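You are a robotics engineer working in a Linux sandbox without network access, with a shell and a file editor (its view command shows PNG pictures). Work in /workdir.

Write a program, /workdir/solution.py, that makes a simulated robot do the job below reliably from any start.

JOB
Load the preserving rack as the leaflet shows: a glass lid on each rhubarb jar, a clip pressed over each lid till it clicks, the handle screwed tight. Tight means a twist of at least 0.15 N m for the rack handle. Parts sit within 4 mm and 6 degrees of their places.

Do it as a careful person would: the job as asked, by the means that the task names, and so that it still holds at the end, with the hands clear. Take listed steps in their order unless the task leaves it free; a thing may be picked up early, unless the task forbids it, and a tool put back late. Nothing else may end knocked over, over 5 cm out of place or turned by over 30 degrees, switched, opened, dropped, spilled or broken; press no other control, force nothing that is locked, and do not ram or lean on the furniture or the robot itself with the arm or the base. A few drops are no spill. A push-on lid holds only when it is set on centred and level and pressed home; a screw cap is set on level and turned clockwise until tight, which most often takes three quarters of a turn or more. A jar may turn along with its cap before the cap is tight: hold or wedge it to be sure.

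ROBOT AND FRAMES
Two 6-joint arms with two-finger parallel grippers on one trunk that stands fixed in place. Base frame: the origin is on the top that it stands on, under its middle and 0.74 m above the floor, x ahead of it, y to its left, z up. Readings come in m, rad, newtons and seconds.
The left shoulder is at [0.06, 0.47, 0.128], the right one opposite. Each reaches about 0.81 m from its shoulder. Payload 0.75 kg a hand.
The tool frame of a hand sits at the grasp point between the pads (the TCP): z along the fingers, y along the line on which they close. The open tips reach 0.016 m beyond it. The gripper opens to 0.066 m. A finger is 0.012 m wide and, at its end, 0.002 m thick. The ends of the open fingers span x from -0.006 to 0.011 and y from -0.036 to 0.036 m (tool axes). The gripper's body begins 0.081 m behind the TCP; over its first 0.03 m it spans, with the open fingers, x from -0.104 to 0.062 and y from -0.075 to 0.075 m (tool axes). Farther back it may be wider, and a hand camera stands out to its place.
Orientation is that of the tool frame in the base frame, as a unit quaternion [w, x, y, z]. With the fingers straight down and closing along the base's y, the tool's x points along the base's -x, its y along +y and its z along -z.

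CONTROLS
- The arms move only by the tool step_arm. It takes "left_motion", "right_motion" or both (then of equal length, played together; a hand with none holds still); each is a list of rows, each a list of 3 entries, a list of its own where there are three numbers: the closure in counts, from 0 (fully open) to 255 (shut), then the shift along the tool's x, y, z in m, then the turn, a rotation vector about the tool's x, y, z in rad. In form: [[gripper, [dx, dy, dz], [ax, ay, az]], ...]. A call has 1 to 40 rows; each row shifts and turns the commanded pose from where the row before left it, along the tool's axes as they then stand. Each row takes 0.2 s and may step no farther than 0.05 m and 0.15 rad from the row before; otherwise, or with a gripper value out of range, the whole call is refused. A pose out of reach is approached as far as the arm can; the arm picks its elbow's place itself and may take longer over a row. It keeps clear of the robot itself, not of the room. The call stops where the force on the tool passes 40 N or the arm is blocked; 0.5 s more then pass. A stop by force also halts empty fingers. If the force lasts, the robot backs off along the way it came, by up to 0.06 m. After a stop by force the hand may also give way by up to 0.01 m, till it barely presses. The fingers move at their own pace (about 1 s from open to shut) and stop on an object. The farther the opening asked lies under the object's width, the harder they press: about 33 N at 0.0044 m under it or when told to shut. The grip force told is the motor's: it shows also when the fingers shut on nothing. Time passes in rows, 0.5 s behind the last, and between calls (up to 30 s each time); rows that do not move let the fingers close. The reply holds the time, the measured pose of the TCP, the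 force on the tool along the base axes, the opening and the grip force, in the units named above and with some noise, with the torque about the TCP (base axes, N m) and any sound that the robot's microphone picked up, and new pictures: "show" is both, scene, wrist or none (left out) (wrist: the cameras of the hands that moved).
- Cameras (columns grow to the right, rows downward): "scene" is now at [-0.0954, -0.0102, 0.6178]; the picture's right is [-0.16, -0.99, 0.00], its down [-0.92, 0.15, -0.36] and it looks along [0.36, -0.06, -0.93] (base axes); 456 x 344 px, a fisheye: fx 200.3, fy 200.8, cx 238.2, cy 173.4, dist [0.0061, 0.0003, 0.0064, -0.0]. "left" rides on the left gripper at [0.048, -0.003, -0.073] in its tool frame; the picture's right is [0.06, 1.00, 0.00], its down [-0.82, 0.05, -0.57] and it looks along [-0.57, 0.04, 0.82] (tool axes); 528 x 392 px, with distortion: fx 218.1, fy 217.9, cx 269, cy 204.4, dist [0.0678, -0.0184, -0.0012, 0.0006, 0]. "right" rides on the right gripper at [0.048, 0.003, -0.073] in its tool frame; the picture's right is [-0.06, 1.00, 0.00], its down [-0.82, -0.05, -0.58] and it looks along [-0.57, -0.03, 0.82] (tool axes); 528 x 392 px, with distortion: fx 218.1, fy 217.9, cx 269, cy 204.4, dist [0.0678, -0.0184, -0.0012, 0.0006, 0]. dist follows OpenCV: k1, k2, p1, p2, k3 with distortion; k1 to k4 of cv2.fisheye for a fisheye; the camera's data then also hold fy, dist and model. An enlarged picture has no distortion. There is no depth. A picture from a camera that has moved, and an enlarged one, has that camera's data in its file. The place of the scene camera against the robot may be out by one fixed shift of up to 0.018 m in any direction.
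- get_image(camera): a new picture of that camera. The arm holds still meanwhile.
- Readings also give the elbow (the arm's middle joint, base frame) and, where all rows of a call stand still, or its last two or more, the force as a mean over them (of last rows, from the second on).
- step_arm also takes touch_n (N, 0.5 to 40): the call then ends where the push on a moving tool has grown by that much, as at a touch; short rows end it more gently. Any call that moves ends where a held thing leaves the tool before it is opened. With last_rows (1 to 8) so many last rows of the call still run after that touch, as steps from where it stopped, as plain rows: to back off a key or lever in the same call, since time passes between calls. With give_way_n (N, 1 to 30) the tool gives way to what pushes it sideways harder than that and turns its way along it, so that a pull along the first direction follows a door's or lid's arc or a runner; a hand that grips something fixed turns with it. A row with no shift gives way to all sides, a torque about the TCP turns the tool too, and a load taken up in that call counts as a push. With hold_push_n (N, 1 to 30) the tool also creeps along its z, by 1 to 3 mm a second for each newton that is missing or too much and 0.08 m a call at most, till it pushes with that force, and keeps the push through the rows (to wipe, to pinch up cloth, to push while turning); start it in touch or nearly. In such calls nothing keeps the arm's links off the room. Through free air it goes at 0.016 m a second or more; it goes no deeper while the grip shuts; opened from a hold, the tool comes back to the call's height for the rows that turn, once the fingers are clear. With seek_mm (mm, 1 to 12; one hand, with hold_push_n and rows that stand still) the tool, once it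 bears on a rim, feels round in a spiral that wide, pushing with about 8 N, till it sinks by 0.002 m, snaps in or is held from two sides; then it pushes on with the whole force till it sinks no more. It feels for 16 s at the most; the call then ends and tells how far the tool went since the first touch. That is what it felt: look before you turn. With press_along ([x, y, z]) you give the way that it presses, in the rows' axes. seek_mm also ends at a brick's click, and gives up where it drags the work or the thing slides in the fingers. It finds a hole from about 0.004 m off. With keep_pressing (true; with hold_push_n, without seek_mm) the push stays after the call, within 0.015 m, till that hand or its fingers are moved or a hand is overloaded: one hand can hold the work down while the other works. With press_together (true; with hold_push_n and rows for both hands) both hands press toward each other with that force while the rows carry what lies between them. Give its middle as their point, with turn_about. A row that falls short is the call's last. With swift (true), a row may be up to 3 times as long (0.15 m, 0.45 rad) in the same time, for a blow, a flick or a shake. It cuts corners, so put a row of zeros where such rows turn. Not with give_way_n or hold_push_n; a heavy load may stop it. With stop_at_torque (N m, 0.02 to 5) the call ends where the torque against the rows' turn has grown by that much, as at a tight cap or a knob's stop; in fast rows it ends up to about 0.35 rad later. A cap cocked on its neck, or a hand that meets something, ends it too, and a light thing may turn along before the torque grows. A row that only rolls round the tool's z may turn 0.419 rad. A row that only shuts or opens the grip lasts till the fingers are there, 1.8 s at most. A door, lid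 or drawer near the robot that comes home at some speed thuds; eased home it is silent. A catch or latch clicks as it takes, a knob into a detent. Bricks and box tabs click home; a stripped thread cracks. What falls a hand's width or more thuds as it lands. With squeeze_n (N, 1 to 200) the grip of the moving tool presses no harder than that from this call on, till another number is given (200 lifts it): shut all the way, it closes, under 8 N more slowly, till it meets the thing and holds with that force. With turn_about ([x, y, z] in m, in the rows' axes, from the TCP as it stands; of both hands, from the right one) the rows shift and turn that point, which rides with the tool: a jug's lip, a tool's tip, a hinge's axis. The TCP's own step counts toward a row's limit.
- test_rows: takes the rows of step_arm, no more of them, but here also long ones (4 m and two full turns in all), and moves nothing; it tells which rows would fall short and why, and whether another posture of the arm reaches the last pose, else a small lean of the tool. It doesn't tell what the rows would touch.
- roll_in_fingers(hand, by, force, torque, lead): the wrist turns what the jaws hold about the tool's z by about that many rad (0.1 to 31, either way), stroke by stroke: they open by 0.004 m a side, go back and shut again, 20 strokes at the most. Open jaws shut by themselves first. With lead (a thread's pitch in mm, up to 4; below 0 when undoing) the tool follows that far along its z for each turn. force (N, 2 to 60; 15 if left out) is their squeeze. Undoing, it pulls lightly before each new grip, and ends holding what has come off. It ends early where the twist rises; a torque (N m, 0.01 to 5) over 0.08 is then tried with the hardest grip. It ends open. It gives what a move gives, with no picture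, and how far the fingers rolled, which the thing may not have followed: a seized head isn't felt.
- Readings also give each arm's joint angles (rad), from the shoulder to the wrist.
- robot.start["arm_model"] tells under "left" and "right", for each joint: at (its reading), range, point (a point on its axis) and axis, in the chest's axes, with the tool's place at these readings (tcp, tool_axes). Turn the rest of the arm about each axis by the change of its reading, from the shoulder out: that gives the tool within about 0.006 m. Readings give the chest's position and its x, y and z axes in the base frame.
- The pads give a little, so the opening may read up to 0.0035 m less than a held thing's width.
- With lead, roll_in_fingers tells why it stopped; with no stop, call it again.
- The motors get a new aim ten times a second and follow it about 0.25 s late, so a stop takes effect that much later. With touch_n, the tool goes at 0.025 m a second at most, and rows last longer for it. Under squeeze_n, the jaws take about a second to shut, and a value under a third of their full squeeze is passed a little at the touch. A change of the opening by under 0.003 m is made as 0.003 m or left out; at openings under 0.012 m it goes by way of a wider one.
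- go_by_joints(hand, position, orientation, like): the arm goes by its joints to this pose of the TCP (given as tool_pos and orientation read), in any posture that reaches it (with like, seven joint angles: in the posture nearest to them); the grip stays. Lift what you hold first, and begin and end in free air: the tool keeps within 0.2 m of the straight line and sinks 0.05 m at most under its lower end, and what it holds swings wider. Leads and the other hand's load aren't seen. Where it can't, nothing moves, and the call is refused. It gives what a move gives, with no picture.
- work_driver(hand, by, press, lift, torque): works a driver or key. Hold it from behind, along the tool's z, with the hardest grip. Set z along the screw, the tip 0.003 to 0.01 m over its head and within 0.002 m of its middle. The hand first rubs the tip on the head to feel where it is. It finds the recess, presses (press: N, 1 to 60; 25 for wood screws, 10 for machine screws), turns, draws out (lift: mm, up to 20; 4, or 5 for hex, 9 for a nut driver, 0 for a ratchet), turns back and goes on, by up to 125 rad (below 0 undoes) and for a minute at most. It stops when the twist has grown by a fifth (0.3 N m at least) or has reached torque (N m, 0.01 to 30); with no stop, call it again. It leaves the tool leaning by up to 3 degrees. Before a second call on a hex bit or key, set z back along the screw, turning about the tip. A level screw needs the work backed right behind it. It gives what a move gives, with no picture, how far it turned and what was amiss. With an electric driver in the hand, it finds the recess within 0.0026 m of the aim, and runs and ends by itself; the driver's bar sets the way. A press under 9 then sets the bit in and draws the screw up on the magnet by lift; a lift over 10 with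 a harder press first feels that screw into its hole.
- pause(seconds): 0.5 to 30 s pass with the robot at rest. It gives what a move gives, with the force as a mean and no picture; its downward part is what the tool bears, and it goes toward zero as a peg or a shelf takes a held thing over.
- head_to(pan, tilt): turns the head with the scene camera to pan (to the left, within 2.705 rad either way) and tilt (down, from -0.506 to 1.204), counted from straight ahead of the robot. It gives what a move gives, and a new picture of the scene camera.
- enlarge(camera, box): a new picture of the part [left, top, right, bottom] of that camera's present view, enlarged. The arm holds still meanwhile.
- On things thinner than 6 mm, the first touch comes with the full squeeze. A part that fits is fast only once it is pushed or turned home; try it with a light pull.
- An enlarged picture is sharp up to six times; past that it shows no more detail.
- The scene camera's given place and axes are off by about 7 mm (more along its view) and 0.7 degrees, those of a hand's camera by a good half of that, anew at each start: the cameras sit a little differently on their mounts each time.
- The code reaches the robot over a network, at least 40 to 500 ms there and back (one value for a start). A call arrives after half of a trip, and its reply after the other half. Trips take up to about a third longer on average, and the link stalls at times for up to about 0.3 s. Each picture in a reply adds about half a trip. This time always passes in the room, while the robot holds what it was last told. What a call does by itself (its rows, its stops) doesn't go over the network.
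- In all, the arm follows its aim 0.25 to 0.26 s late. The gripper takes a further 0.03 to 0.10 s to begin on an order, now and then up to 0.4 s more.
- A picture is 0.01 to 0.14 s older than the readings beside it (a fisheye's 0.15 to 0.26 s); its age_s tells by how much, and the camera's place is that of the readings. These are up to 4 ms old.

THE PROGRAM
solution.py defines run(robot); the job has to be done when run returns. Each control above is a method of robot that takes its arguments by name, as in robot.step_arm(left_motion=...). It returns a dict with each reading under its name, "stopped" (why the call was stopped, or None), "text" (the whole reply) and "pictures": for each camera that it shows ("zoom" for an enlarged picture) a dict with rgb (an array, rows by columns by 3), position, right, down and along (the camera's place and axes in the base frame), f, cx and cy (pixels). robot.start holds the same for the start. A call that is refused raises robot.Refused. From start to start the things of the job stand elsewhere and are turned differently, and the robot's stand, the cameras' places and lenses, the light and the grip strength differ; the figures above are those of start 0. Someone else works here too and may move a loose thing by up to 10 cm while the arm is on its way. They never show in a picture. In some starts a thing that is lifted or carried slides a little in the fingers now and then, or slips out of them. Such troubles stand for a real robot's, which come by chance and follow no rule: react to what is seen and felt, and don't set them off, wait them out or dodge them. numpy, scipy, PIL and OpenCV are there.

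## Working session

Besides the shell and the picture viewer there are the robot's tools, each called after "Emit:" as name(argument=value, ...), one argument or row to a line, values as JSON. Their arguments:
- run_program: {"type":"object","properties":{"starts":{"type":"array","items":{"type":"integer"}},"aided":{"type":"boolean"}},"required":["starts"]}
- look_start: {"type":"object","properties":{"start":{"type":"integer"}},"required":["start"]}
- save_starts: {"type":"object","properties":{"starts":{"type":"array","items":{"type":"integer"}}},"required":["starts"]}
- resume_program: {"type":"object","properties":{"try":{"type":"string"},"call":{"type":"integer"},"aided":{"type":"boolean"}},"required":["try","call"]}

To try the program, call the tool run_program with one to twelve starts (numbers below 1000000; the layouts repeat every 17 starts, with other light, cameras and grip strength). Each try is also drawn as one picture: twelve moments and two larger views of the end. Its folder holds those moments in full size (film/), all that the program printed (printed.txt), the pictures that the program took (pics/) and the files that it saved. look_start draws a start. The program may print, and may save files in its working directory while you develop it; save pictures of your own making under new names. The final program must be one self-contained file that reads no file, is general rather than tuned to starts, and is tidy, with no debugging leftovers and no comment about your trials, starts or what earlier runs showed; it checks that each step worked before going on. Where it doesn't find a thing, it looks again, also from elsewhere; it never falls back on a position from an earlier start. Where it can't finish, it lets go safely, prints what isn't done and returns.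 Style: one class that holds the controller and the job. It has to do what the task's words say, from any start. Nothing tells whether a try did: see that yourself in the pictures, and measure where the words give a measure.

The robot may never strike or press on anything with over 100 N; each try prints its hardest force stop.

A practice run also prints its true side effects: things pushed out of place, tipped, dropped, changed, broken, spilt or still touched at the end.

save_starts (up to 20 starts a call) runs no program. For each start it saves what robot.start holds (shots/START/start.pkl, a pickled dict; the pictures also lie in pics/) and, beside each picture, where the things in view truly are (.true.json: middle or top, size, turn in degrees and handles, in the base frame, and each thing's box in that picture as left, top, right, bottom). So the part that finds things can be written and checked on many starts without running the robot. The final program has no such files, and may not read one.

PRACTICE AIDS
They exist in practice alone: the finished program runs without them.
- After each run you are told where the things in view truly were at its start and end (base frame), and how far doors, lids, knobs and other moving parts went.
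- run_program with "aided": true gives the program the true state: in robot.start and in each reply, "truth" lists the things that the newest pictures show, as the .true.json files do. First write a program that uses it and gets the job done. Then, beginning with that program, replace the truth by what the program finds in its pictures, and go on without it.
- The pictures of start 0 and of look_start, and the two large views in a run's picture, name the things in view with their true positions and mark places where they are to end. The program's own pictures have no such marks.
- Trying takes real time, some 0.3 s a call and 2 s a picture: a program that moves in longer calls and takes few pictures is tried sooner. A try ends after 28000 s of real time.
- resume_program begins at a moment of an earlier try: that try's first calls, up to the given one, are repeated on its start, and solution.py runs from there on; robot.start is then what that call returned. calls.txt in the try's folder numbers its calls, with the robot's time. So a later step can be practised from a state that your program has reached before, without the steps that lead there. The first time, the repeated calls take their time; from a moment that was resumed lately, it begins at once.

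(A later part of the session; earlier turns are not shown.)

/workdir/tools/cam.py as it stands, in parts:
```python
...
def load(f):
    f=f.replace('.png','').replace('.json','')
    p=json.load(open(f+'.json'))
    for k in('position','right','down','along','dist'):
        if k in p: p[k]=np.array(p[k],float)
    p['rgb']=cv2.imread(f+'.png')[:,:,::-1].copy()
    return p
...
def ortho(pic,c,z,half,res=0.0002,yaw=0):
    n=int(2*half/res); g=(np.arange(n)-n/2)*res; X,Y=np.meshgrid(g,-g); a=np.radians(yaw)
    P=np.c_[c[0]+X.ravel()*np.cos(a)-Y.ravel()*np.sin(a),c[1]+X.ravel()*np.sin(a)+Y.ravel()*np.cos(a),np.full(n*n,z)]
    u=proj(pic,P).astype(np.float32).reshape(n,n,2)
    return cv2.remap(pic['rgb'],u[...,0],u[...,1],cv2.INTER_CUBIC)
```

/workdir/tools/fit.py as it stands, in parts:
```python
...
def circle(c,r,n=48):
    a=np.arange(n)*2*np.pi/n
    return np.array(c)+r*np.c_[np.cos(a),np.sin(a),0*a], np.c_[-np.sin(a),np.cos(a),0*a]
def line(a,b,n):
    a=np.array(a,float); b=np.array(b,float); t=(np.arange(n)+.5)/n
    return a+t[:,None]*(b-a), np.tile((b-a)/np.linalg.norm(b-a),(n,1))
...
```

View /workdir/view/a.png

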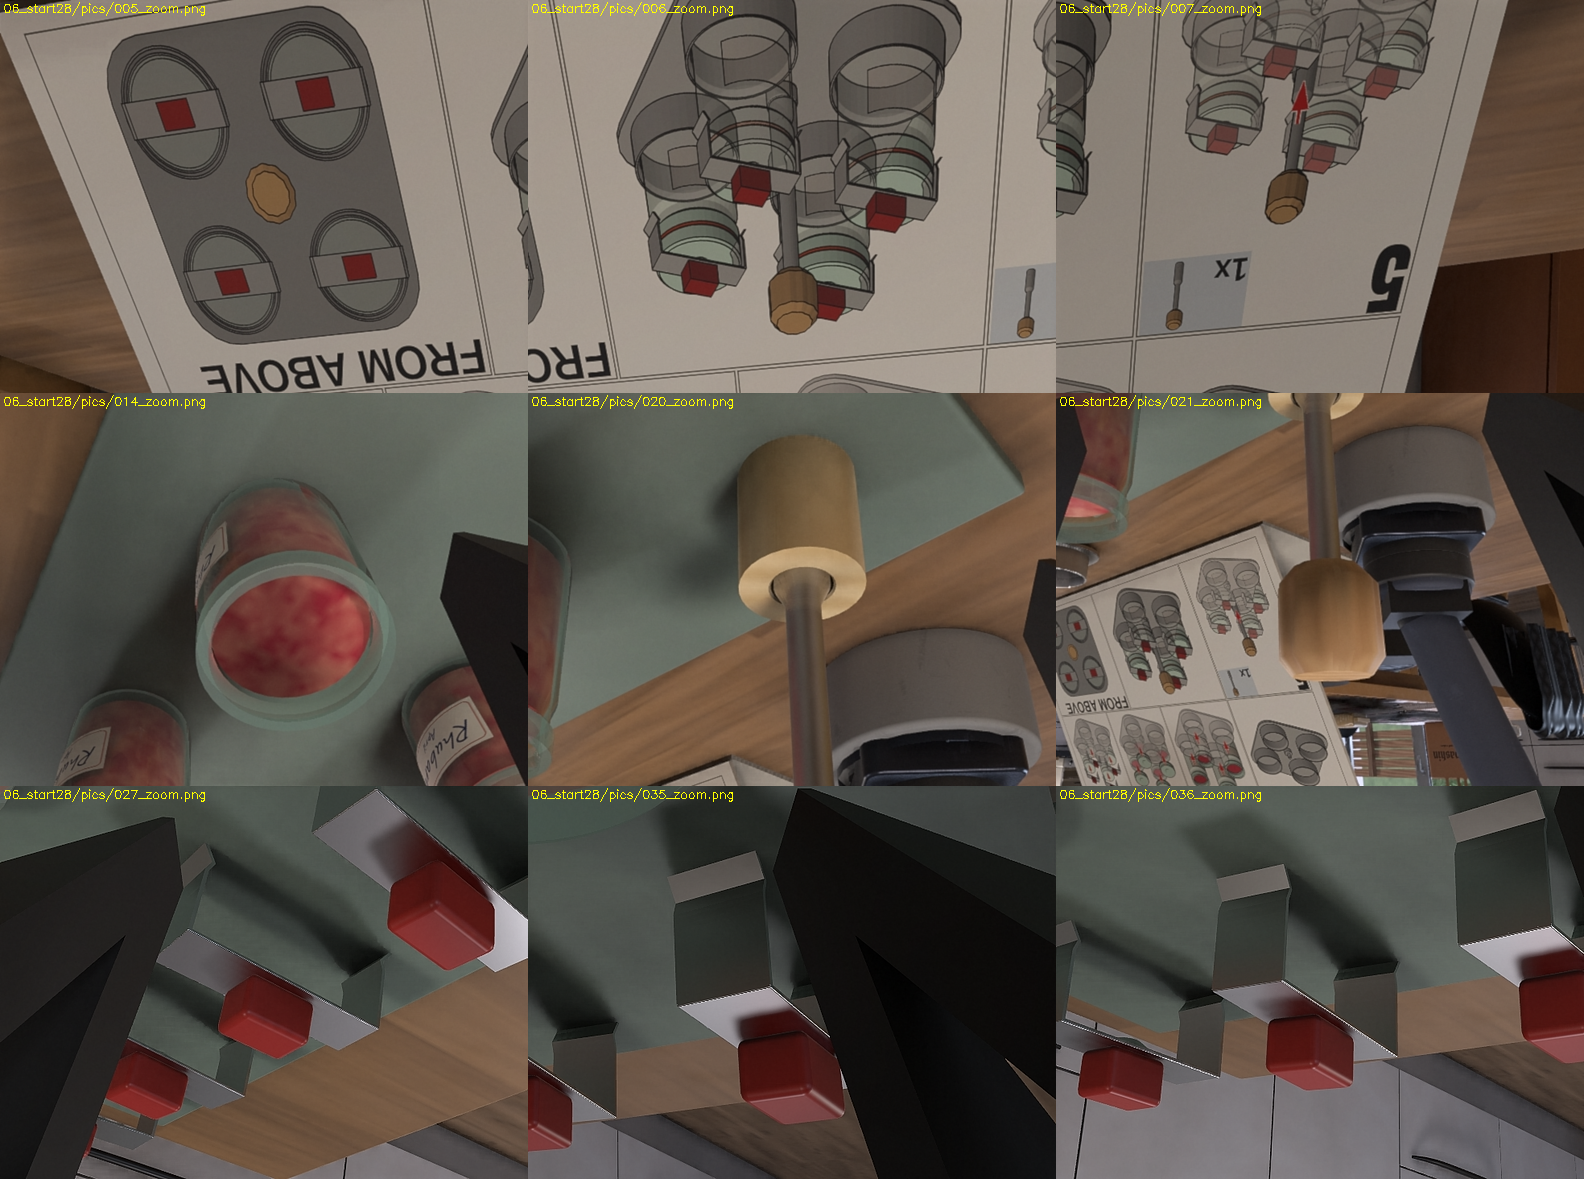

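```bash
cd /workdir; cat dev/e5.py; ls runs/010_start28 runs/009_start31 runs/008_start31 runs/006_start28; python3 -c "
import pickle
d=pickle.load(open('shots/28/start.pkl','rb'))
print(d['arm_model']); print({k:v for k,v in d.items() if k not in('pictures','arm_model','text')})
d=pickle.load(open('shots/4/start.pkl','rb'))
print(d['arm_model']['left'])
"
```

```text
def run(robot):
    x=X(robot)
    x.move('left',x.cmd['left'][0]*[1,1,0]+[0,0,0.33],toolR(0,10))
    x.move('left',[0.40,0.10,0.32],toolR(-45,10))
    p=np.array([0.39,0.10,0.13]); R=toolR(-48,0)
    x.move('left',p,R)
    for i in range(4):
        r=x.call('pause',seconds=1.0); print('pause',(x.pose('left')[0]-p)*1e3,r['left_ft_force'])
    a=np.radians(-48); ax={'rad':np.array([np.cos(a),np.sin(a),0]),'tan':np.array([-np.sin(a),np.cos(a),0]),'z':np.array([0,0,1.])}
    B=np.array(list(ax.values()))
    import io,contextlib
    for k,d in ax.items():
        print(k)
        for s in [1,2,3,4,5,6,8,10,9,8,7,6,5,4,3,2,0,-2,-4,-3,-2,-1,0]:
            with contextlib.redirect_stdout(io.StringIO()): r=x.move('left',p+d*s*1e-3,R)
            pm,Rm=x.pose('left')
            print(s,(B@(pm-p)*1e3).round(1),np.degrees(B@vr(Rm@R.T)).round(2),(B@r['left_ft_force']).round(1),r['left_joint angles'],r['time_s'])
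    x.save()
runs/006_start28:
calls.txt
film
film.png
log.pkl
pics
printed.txt
solution.py

runs/008_start31:
calls.txt
film
film.png
log.pkl
pics
printed.txt
solution.py

runs/009_start31:
calls.txt
film
film.png
log.pkl
pics
printed.txt
solution.py

runs/010_start28:
calls.txt
film
film.png
log.pkl
pics
printed.txt
solution.py
{'left': {'at': [0.17034, -0.13683, 0.0, 1.64497, 0.0, 1.64288, 0.16755], 'range': [[-3.05433, 3.05433], [-1.81514, 1.22173], [0.0, 0.0], [0.03491, 3.10669], [-3.05433, 3.05433], [-1.8326, 2.19911], [-3.05433, 3.05433]], 'point': [[0.06, 0.47, -0.048], [0.06, 0.47, 0.0], [0.06, 0.47, 0.0], [0.0778, 0.4669, 0.3054], [0.2746, 0.4331, 0.3179], [0.3729, 0.4162, 0.3241], [0.3719, 0.4163, 0.2194]], 'axis': [[0.0, 0.0, -1.0], [0.1696, 0.9855, 0.0], [0.0, 0.0, 0.0], [0.1696, 0.9855, 0.0], [-0.9836, 0.1692, -0.0625], [0.1696, 0.9855, 0.0], [0.0094, -0.0017, 1.0]], 'slides': [False, False, False, False, False, False, False], 'tcp': [0.3711, 0.4165, 0.1244], 'tool_axes': [[-1.0, 0.0021, 0.0087], [0.0021, 1.0, 0.0016], [-0.0087, 0.0017, -1.0]]}, 'right': {'at': [0.00244, -0.06964, 0.0, 1.58546, -0.00244, 1.63537, -0.00262], 'range': [[-3.05433, 3.05433], [-1.81514, 1.22173], [0.0, 0.0], [0.03491, 3.10669], [-3.05433, 3.05433], [-1.8326, 2.19911], [-3.05433, 3.05433]], 'point': [[0.06, -0.47, -0.048], [0.06, -0.47, 0.0], [0.06, -0.47, 0.0], [0.0985, -0.4699, 0.3035], [0.2982, -0.4694, 0.3144], [0.3981, -0.4692, 0.3199], [0.3971, -0.4694, 0.2152]], 'axis': [[0.0, 0.0, 1.0], [-0.0025, 1.0, 0.0], [0.0, 0.0, 0.0], [-0.0025, 1.0, 0.0], [0.9985, 0.0025, 0.0549], [-0.0024, 1.0, -0.0024], [-0.0097, -0.0024, -1.0]], 'slides': [False, False, False, False, False, False, False], 'tcp': [0.3962, -0.4696, 0.1202], 'tool_axes': [[-1.0, -0.0041, 0.0089], [-0.0041, 1.0, -0.0024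], [-0.0089, -0.0024, -1.0]]}}
{'stopped': None, 'time_s': 0.0, 'left_tool_pos': [0.3711, 0.4166, 0.2523], 'left_orientation': [-0.004, 0.001, 1.0, 0.001], 'left_ft_force': [0.2, 0.1, 0.1], 'left_wrist_torque': [0.01, 0.02, 0.0], 'left_opening': 0.0659, 'left_finger_force': 0.0, 'left_joint angles': [0.171, -0.136, 0.0, 1.646, 0.0, 1.642, 0.168], 'left_elbow': [0.0782, 0.467, 0.433], 'right_tool_pos': [0.3962, -0.4696, 0.2483], 'right_orientation': [-0.004, -0.002, 1.0, -0.001], 'right_ft_force': [0.3, 0.8, -0.2], 'right_wrist_torque': [-0.01, 0.07, 0.0], 'right_opening': 0.0659, 'right_finger_force': 0.1, 'right_joint angles': [0.002, -0.07, 0.0, 1.585, -0.002, 1.635, -0.002], 'right_elbow': [0.099, -0.4701, 0.431], 'chest position': [0.0, -0.0, 0.1282], 'chest axes': [[1.0, 0.0, 0.0], [0.0, 1.0, 0.0], [0.0, 0.0, 1.0]], 'head pan, tilt': [0.024, 1.178]}
{'at': [0.49201, -0.12706, 0.0, 1.40918, -0.00262, 1.86646, 0.48922], 'range': [[-3.05433, 3.05433], [-1.81514, 1.22173], [0.0, 0.0], [0.03491, 3.10669], [-3.05433, 3.05433], [-1.8326, 2.19911], [-3.05433, 3.05433]], 'point': [[0.06, 0.47, -0.048], [0.06, 0.47, 0.0], [0.06, 0.47, 0.0], [0.0786, 0.46, 0.3052], [0.2476, 0.3695, 0.3621], [0.3321, 0.3242, 0.3905], [0.3315, 0.3248, 0.2858]], 'axis': [[0.0, 0.0, -1.0], [0.4724, 0.8814, 0.0], [0.0, 0.0, 0.0], [0.4724, 0.8814, 0.0], [-0.8449, 0.4529, -0.2846], [0.4717, 0.8817, 0.0025], [0.005, -0.0055, 1.0]], 'slides': [False, False, False, False, False, False, False], 'tcp': [0.3311, 0.3253, 0.1908], 'tool_axes': [[-1.0, 0.0012, 0.0042], [0.0013, 1.0, 0.0055], [-0.0042, 0.0055, -1.0]]}
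```

```bash
cd /workdir; cat > tools/arm.py <<'E'
import numpy as np
from scipy.spatial.transform import Rotation as Rot
np.set_printoptions(precision=4, suppress=True, linewidth=200)
def q2R(q): return Rot.from_quat([q[1],q[2],q[3],q[0]]).as_matrix()
def rv(v): return Rot.from_rotvec(v).as_matrix()
def vr(R): return Rot.from_matrix(R).as_rotvec()
def Rz(a): c,s=np.cos(a),np.sin(a); return np.array([[c,-s,0],[s,c,0],[0,0,1.]])
def Ry(a): c,s=np.cos(a),np.sin(a); return np.array([[c,0,s],[0,1,0],[-s,0,c]])
SH={'left':np.array([0.06,0.47,0.128]),'right':np.array([0.06,-0.47,0.128])}
UP=np.array([0.05955,0,0.3]); L1=np.linalg.norm(UP); A1=np.arctan2(UP[0],UP[2]); L2=0.3; L3=0.1997
def canon(h,q):
    q=np.array(q)[[0,1,3,4,5,6]]; return q*([-1,1,1,-1,1,-1] if h=='left' else 1)
def fk(h,q):
    R0=Rz(q[0]); R1=R0@Ry(q[1]); e=SH[h]+R1@UP; R2=R1@Ry(q[2]); w=e+R2[:,2]*L2; R3=R2@Rz(q[3]); R=R3@Ry(q[4])@Rz(q[5]); p=w+R[:,2]*L3
    ax=[R0[:,2],R0[:,1],R0[:,1],R2[:,2],R3[:,1],R[:,2]]; pt=[SH[h],SH[h],e,w,w,w]
    J=np.array([np.r_[np.cross(a,p-o),a] for a,o in zip(ax,pt)]).T
    return p,R,J,e,w
def ik(h,p,R):
    w=p-R[:,2]*L3-SH[h]; az=np.arctan2(w[1],w[0]); r=np.hypot(w[0],w[1]); d=np.linalg.norm(w)
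    c=(d*d-L1*L1-L2*L2)/(2*L1*L2)
    if c>1: return None
    b=np.arccos(c); s=np.arctan2(r,w[2])-np.arctan2(L2*np.sin(b),L1+L2*np.cos(b))
    q2=s-A1; q3=b+A1; M=(Rz(az)@Ry(q2+q3)).T@R
    q5=np.arccos(np.clip(M[2,2],-1,1)); q4=np.arctan2(M[1,2],M[0,2]); q6=np.arctan2(M[2,1],-M[2,0])
    return np.array([az,q2,q3,q4,q5,q6])
E
cat > /tmp/j1.py <<'E'
import sys,pickle; sys.path.insert(0,'tools')
from arm import *
import matplotlib; matplotlib.use('Agg'); import matplotlib.pyplot as plt
D=[]
for run,s in [('010_start28',28),('010_start4',4),('009_start31',31),('006_start28',28)]:
    st=pickle.load(open(f'shots/{s}/start.pkl','rb')); log=pickle.load(open(f'runs/{run}/log.pkl','rb'))
    cmd={h:(np.array(st[h+'_tool_pos']),q2R(st[h+'_orientation'])) for h in SH}
    for name,k,r,_ in log:
        if 'left_tool_pos' not in r: continue
        for h in SH:
            if h+'_motion' not in k: continue
            p,R=cmd[h]
            for g,d,w in k[h+'_motion']: p=p+R@d; R=R@rv(w)
            cmd[h]=(p,R)
            pm,Rm=np.array(r[h+'_tool_pos']),q2R(r[h+'_orientation']); q=canon(h,r[h+'_joint angles']); qm=ik(h,pm,Rm); qc=ik(h,p,R)
            if qc is None or qm is None: continue
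            pf,Rf,J,e,w=fk(h,q); tau=J.T@np.r_[r[h+'_ft_force'],r[h+'_wrist_torque']]
            D.append(np.r_[s,qm,qc-qm,tau,qm-q,(e-r[h+'_elbow'])])
D=np.array(D); print(len(D)); print('ik-reading',D[:,19:25].mean(0),D[:,19:25].std(0), D[:,25:].mean(0))
try:
  fig,ax=plt.subplots(2,3,figsize=(16,9))
  for i,a in enumerate(ax.ravel()): a.scatter(D[:,7+i],D[:,13+i],c=D[:,0],s=8); a.set_title(f'joint {i}'); a.set_xlim(-.05,.05); a.grid()
  plt.savefig('view/a.png',dpi=80)
except Exception as e: print(e)
E
python3 /tmp/j1.py
```

```text
Traceback (most recent call last):
  File "/tmp/j1.py", line 3, in <module>
    import matplotlib; matplotlib.use('Agg'); import matplotlib.pyplot as plt
    ^^^^^^^^^^^^^^^^^
ModuleNotFoundError: No module named 'matplotlib'
```

```bash
cd /workdir; cat > tools/plot.py <<'E'
import numpy as np, cv2
COL=[(200,0,0),(0,0,220),(0,150,0),(0,140,220),(160,0,160),(120,120,0),(0,0,0),(100,100,255)]
def panel(series,title='',xl=None,yl=None,size=(480,360),line=False,equal=False):
    W,H=size; im=np.full((H,W,3),255,np.uint8)
    X=np.concatenate([np.asarray(s[0],float) for s in series]); Y=np.concatenate([np.asarray(s[1],float) for s in series])
    pad=lambda a,b:(a-0.05*(b-a)-1e-9,b+0.05*(b-a)+1e-9)
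    xl=xl or pad(np.nanmin(X),np.nanmax(X)); yl=yl or pad(np.nanmin(Y),np.nanmax(Y))
    f=lambda x,y:(int(40+(x-xl[0])/(xl[1]-xl[0])*(W-45)),int(H-20-(y-yl[0])/(yl[1]-yl[0])*(H-40)))
    def ticks(a,b):
        s=10**np.floor(np.log10((b-a)/4)); s*=[m for m in(1,2,5,10) if (b-a)/(s*m)<=8][0]; return np.arange(np.ceil(a/s),np.floor(b/s)+1)*s
    for t in ticks(*xl): cv2.line(im,f(t,yl[0]),f(t,yl[1]),(220,220,220)); cv2.putText(im,f'{t:.4g}',(f(t,0)[0]-12,H-5),0,.35,(0,0,0))
    for t in ticks(*yl): cv2.line(im,f(xl[0],t),f(xl[1],t),(220,220,220)); cv2.putText(im,f'{t:.4g}',(0,f(0,t)[1]+3),0,.35,(0,0,0))
    for k,s in enumerate(series):
        pts=[f(x,y) for x,y in zip(s[0],s[1]) if np.isfinite(x+y) and abs(f(x,y)[0])<1e5 and abs(f(x,y)[1])<1e5]
        for p in pts: cv2.circle(im,p,2,COL[k%8],-1)
        if line:
            for a,b in zip(pts,pts[1:]): cv2.line(im,a,b,COL[k%8],1,cv2.LINE_AA)
    cv2.putText(im,title,(45,13),0,.45,(0,0,0)); return im
def sheet(ims,cols,out):
    while len(ims)%cols: ims.append(np.zeros_like(ims[0]))
    cv2.imwrite(out,np.vstack([np.hstack(ims[i:i+cols]) for i in range(0,len(ims),cols)]))
E
sed -i '/^import matplotlib/d; /^try:/,$d' /tmp/j1.py; cat >> /tmp/j1.py <<'E'
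from plot import *
sheet([panel([(D[D[:,0]==s,7+i],D[D[:,0]==s,13+i]) for s in(28,4,31)],f'joint {i} tau vs lag',xl=(-.05,.05)) for i in range(6)],3,'view/a.png')
E
python3 /tmp/j1.py
```

```text
171
ik-reading [-0.0001 -0.0003  0.0004  0.0001 -0.001  -0.0003] [0.0007 0.0009 0.0014 0.0009 0.0015 0.001 ] [ 0.0001  0.     -0.    ]
```

View /workdir/view/a.png

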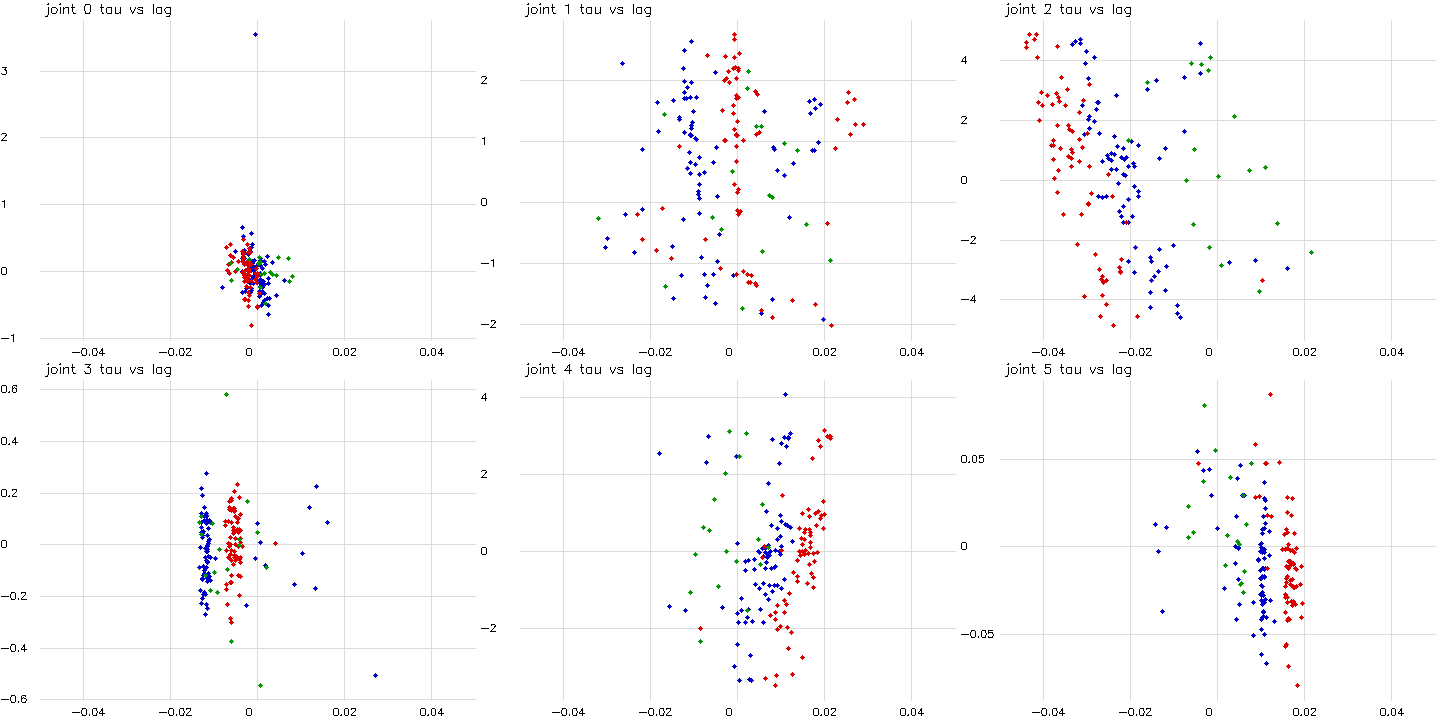

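```bash
cd /workdir; cat >> /tmp/j1.py <<'E'
ims=[]
for s,sl in((28,slice(2,72)),(4,slice(74,144))):
    E=D[sl]; t=np.arange(len(E))
    for i in(0,1,2,4):
        ims.append(panel([(t,(E[:,1+i]+E[:,7+i]-E[0,1+i])*1e3),(t,(E[:,1+i]-E[0,1+i])*1e3)],f'start {s} joint {i} blue cmd red meas (mrad)',line=True,size=(480,400)))
sheet(ims,4,'view/a.png')
E
python3 /tmp/j1.py
```

```text
171
ik-reading [-0.0001 -0.0003  0.0004  0.0001 -0.001  -0.0003] [0.0007 0.0009 0.0014 0.0009 0.0015 0.001 ] [ 0.0001  0.     -0.    ]
```

View /workdir/view/a.png

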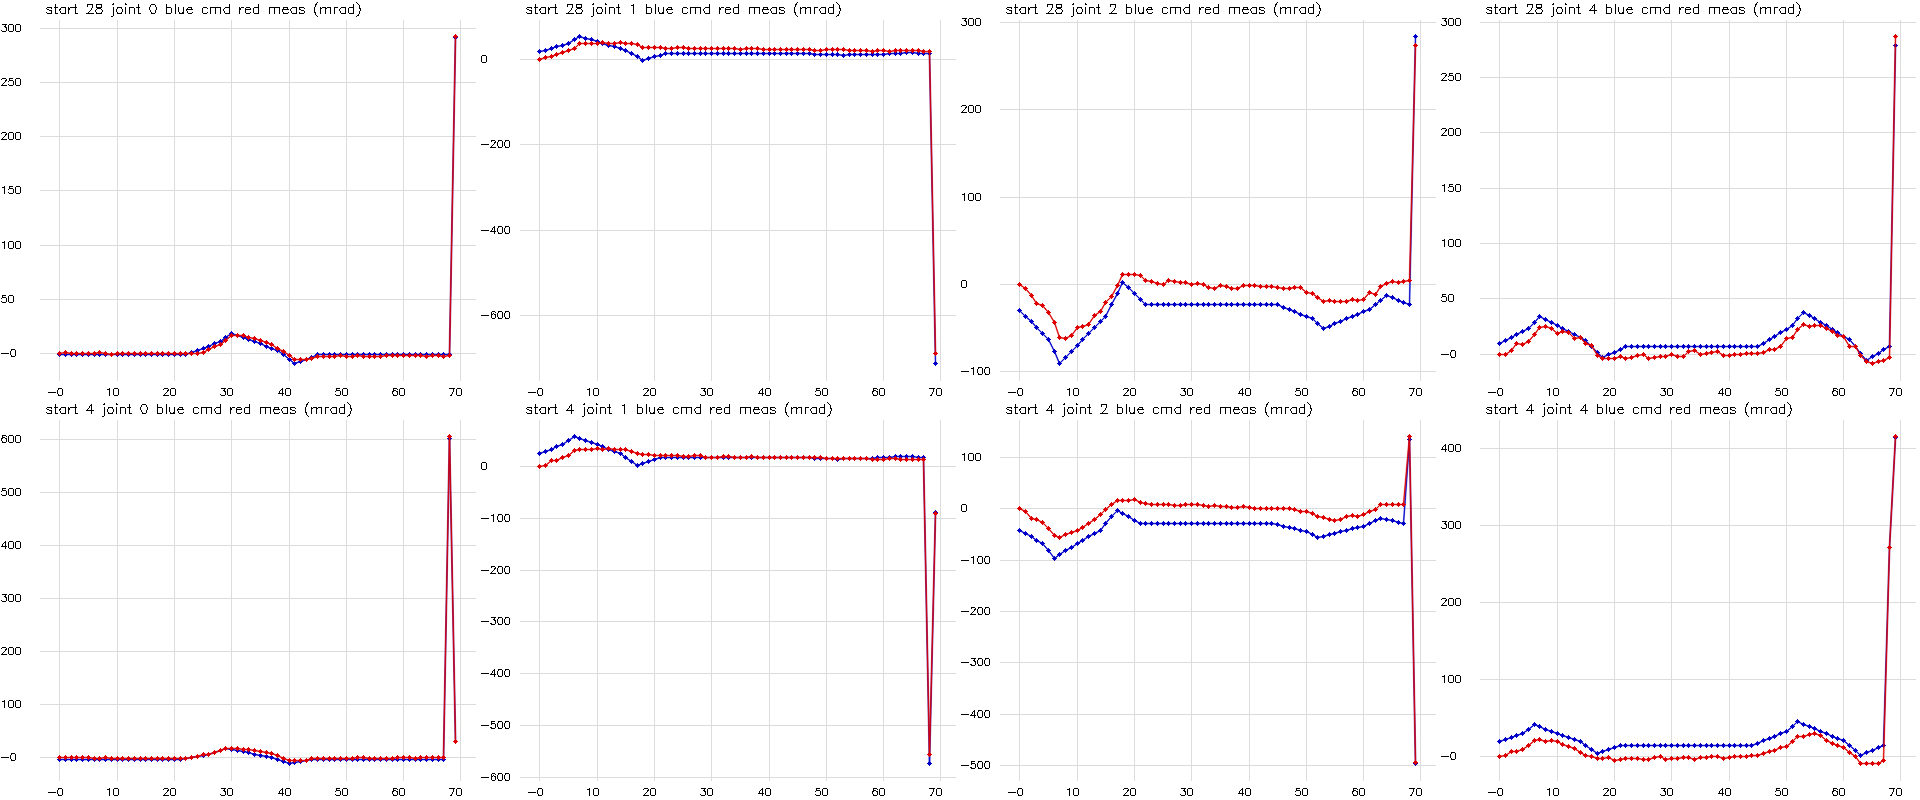

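```bash
cd /workdir; cat > /tmp/o.py <<'E'
import sys; sys.path.insert(0,'tools')
from cam import *
ims=[]
for s in (0,28,31,4):
    p=load(f'shots/{s}/pics/000_scene.png'); im=ortho(p,(0.3,0.2),0,1.0,res=0.0025,yaw=-90)[:,:,::-1].copy()
    f=lambda x,y:(int(400-(y-0.2)/0.0025),int(400-(x-0.3)/0.0025))
    for x in np.arange(-0.6,1.3,0.2):
        for y in np.arange(-0.8,1.21,0.2): cv2.circle(im,f(x,y),2,(0,255,255),-1)
    cv2.circle(im,f(0,0),5,(0,0,255),-1); cv2.circle(im,f(0.06,0.47),44,(0,0,255),1); cv2.circle(im,f(0.06,-0.47),44,(0,0,255),1)
    ims.append(im)
cv2.imwrite('view/a.png',np.vstack([np.hstack(ims[:2]),np.hstack(ims[2:])]))
E
python3 /tmp/o.py
```

```text
(no output)
```

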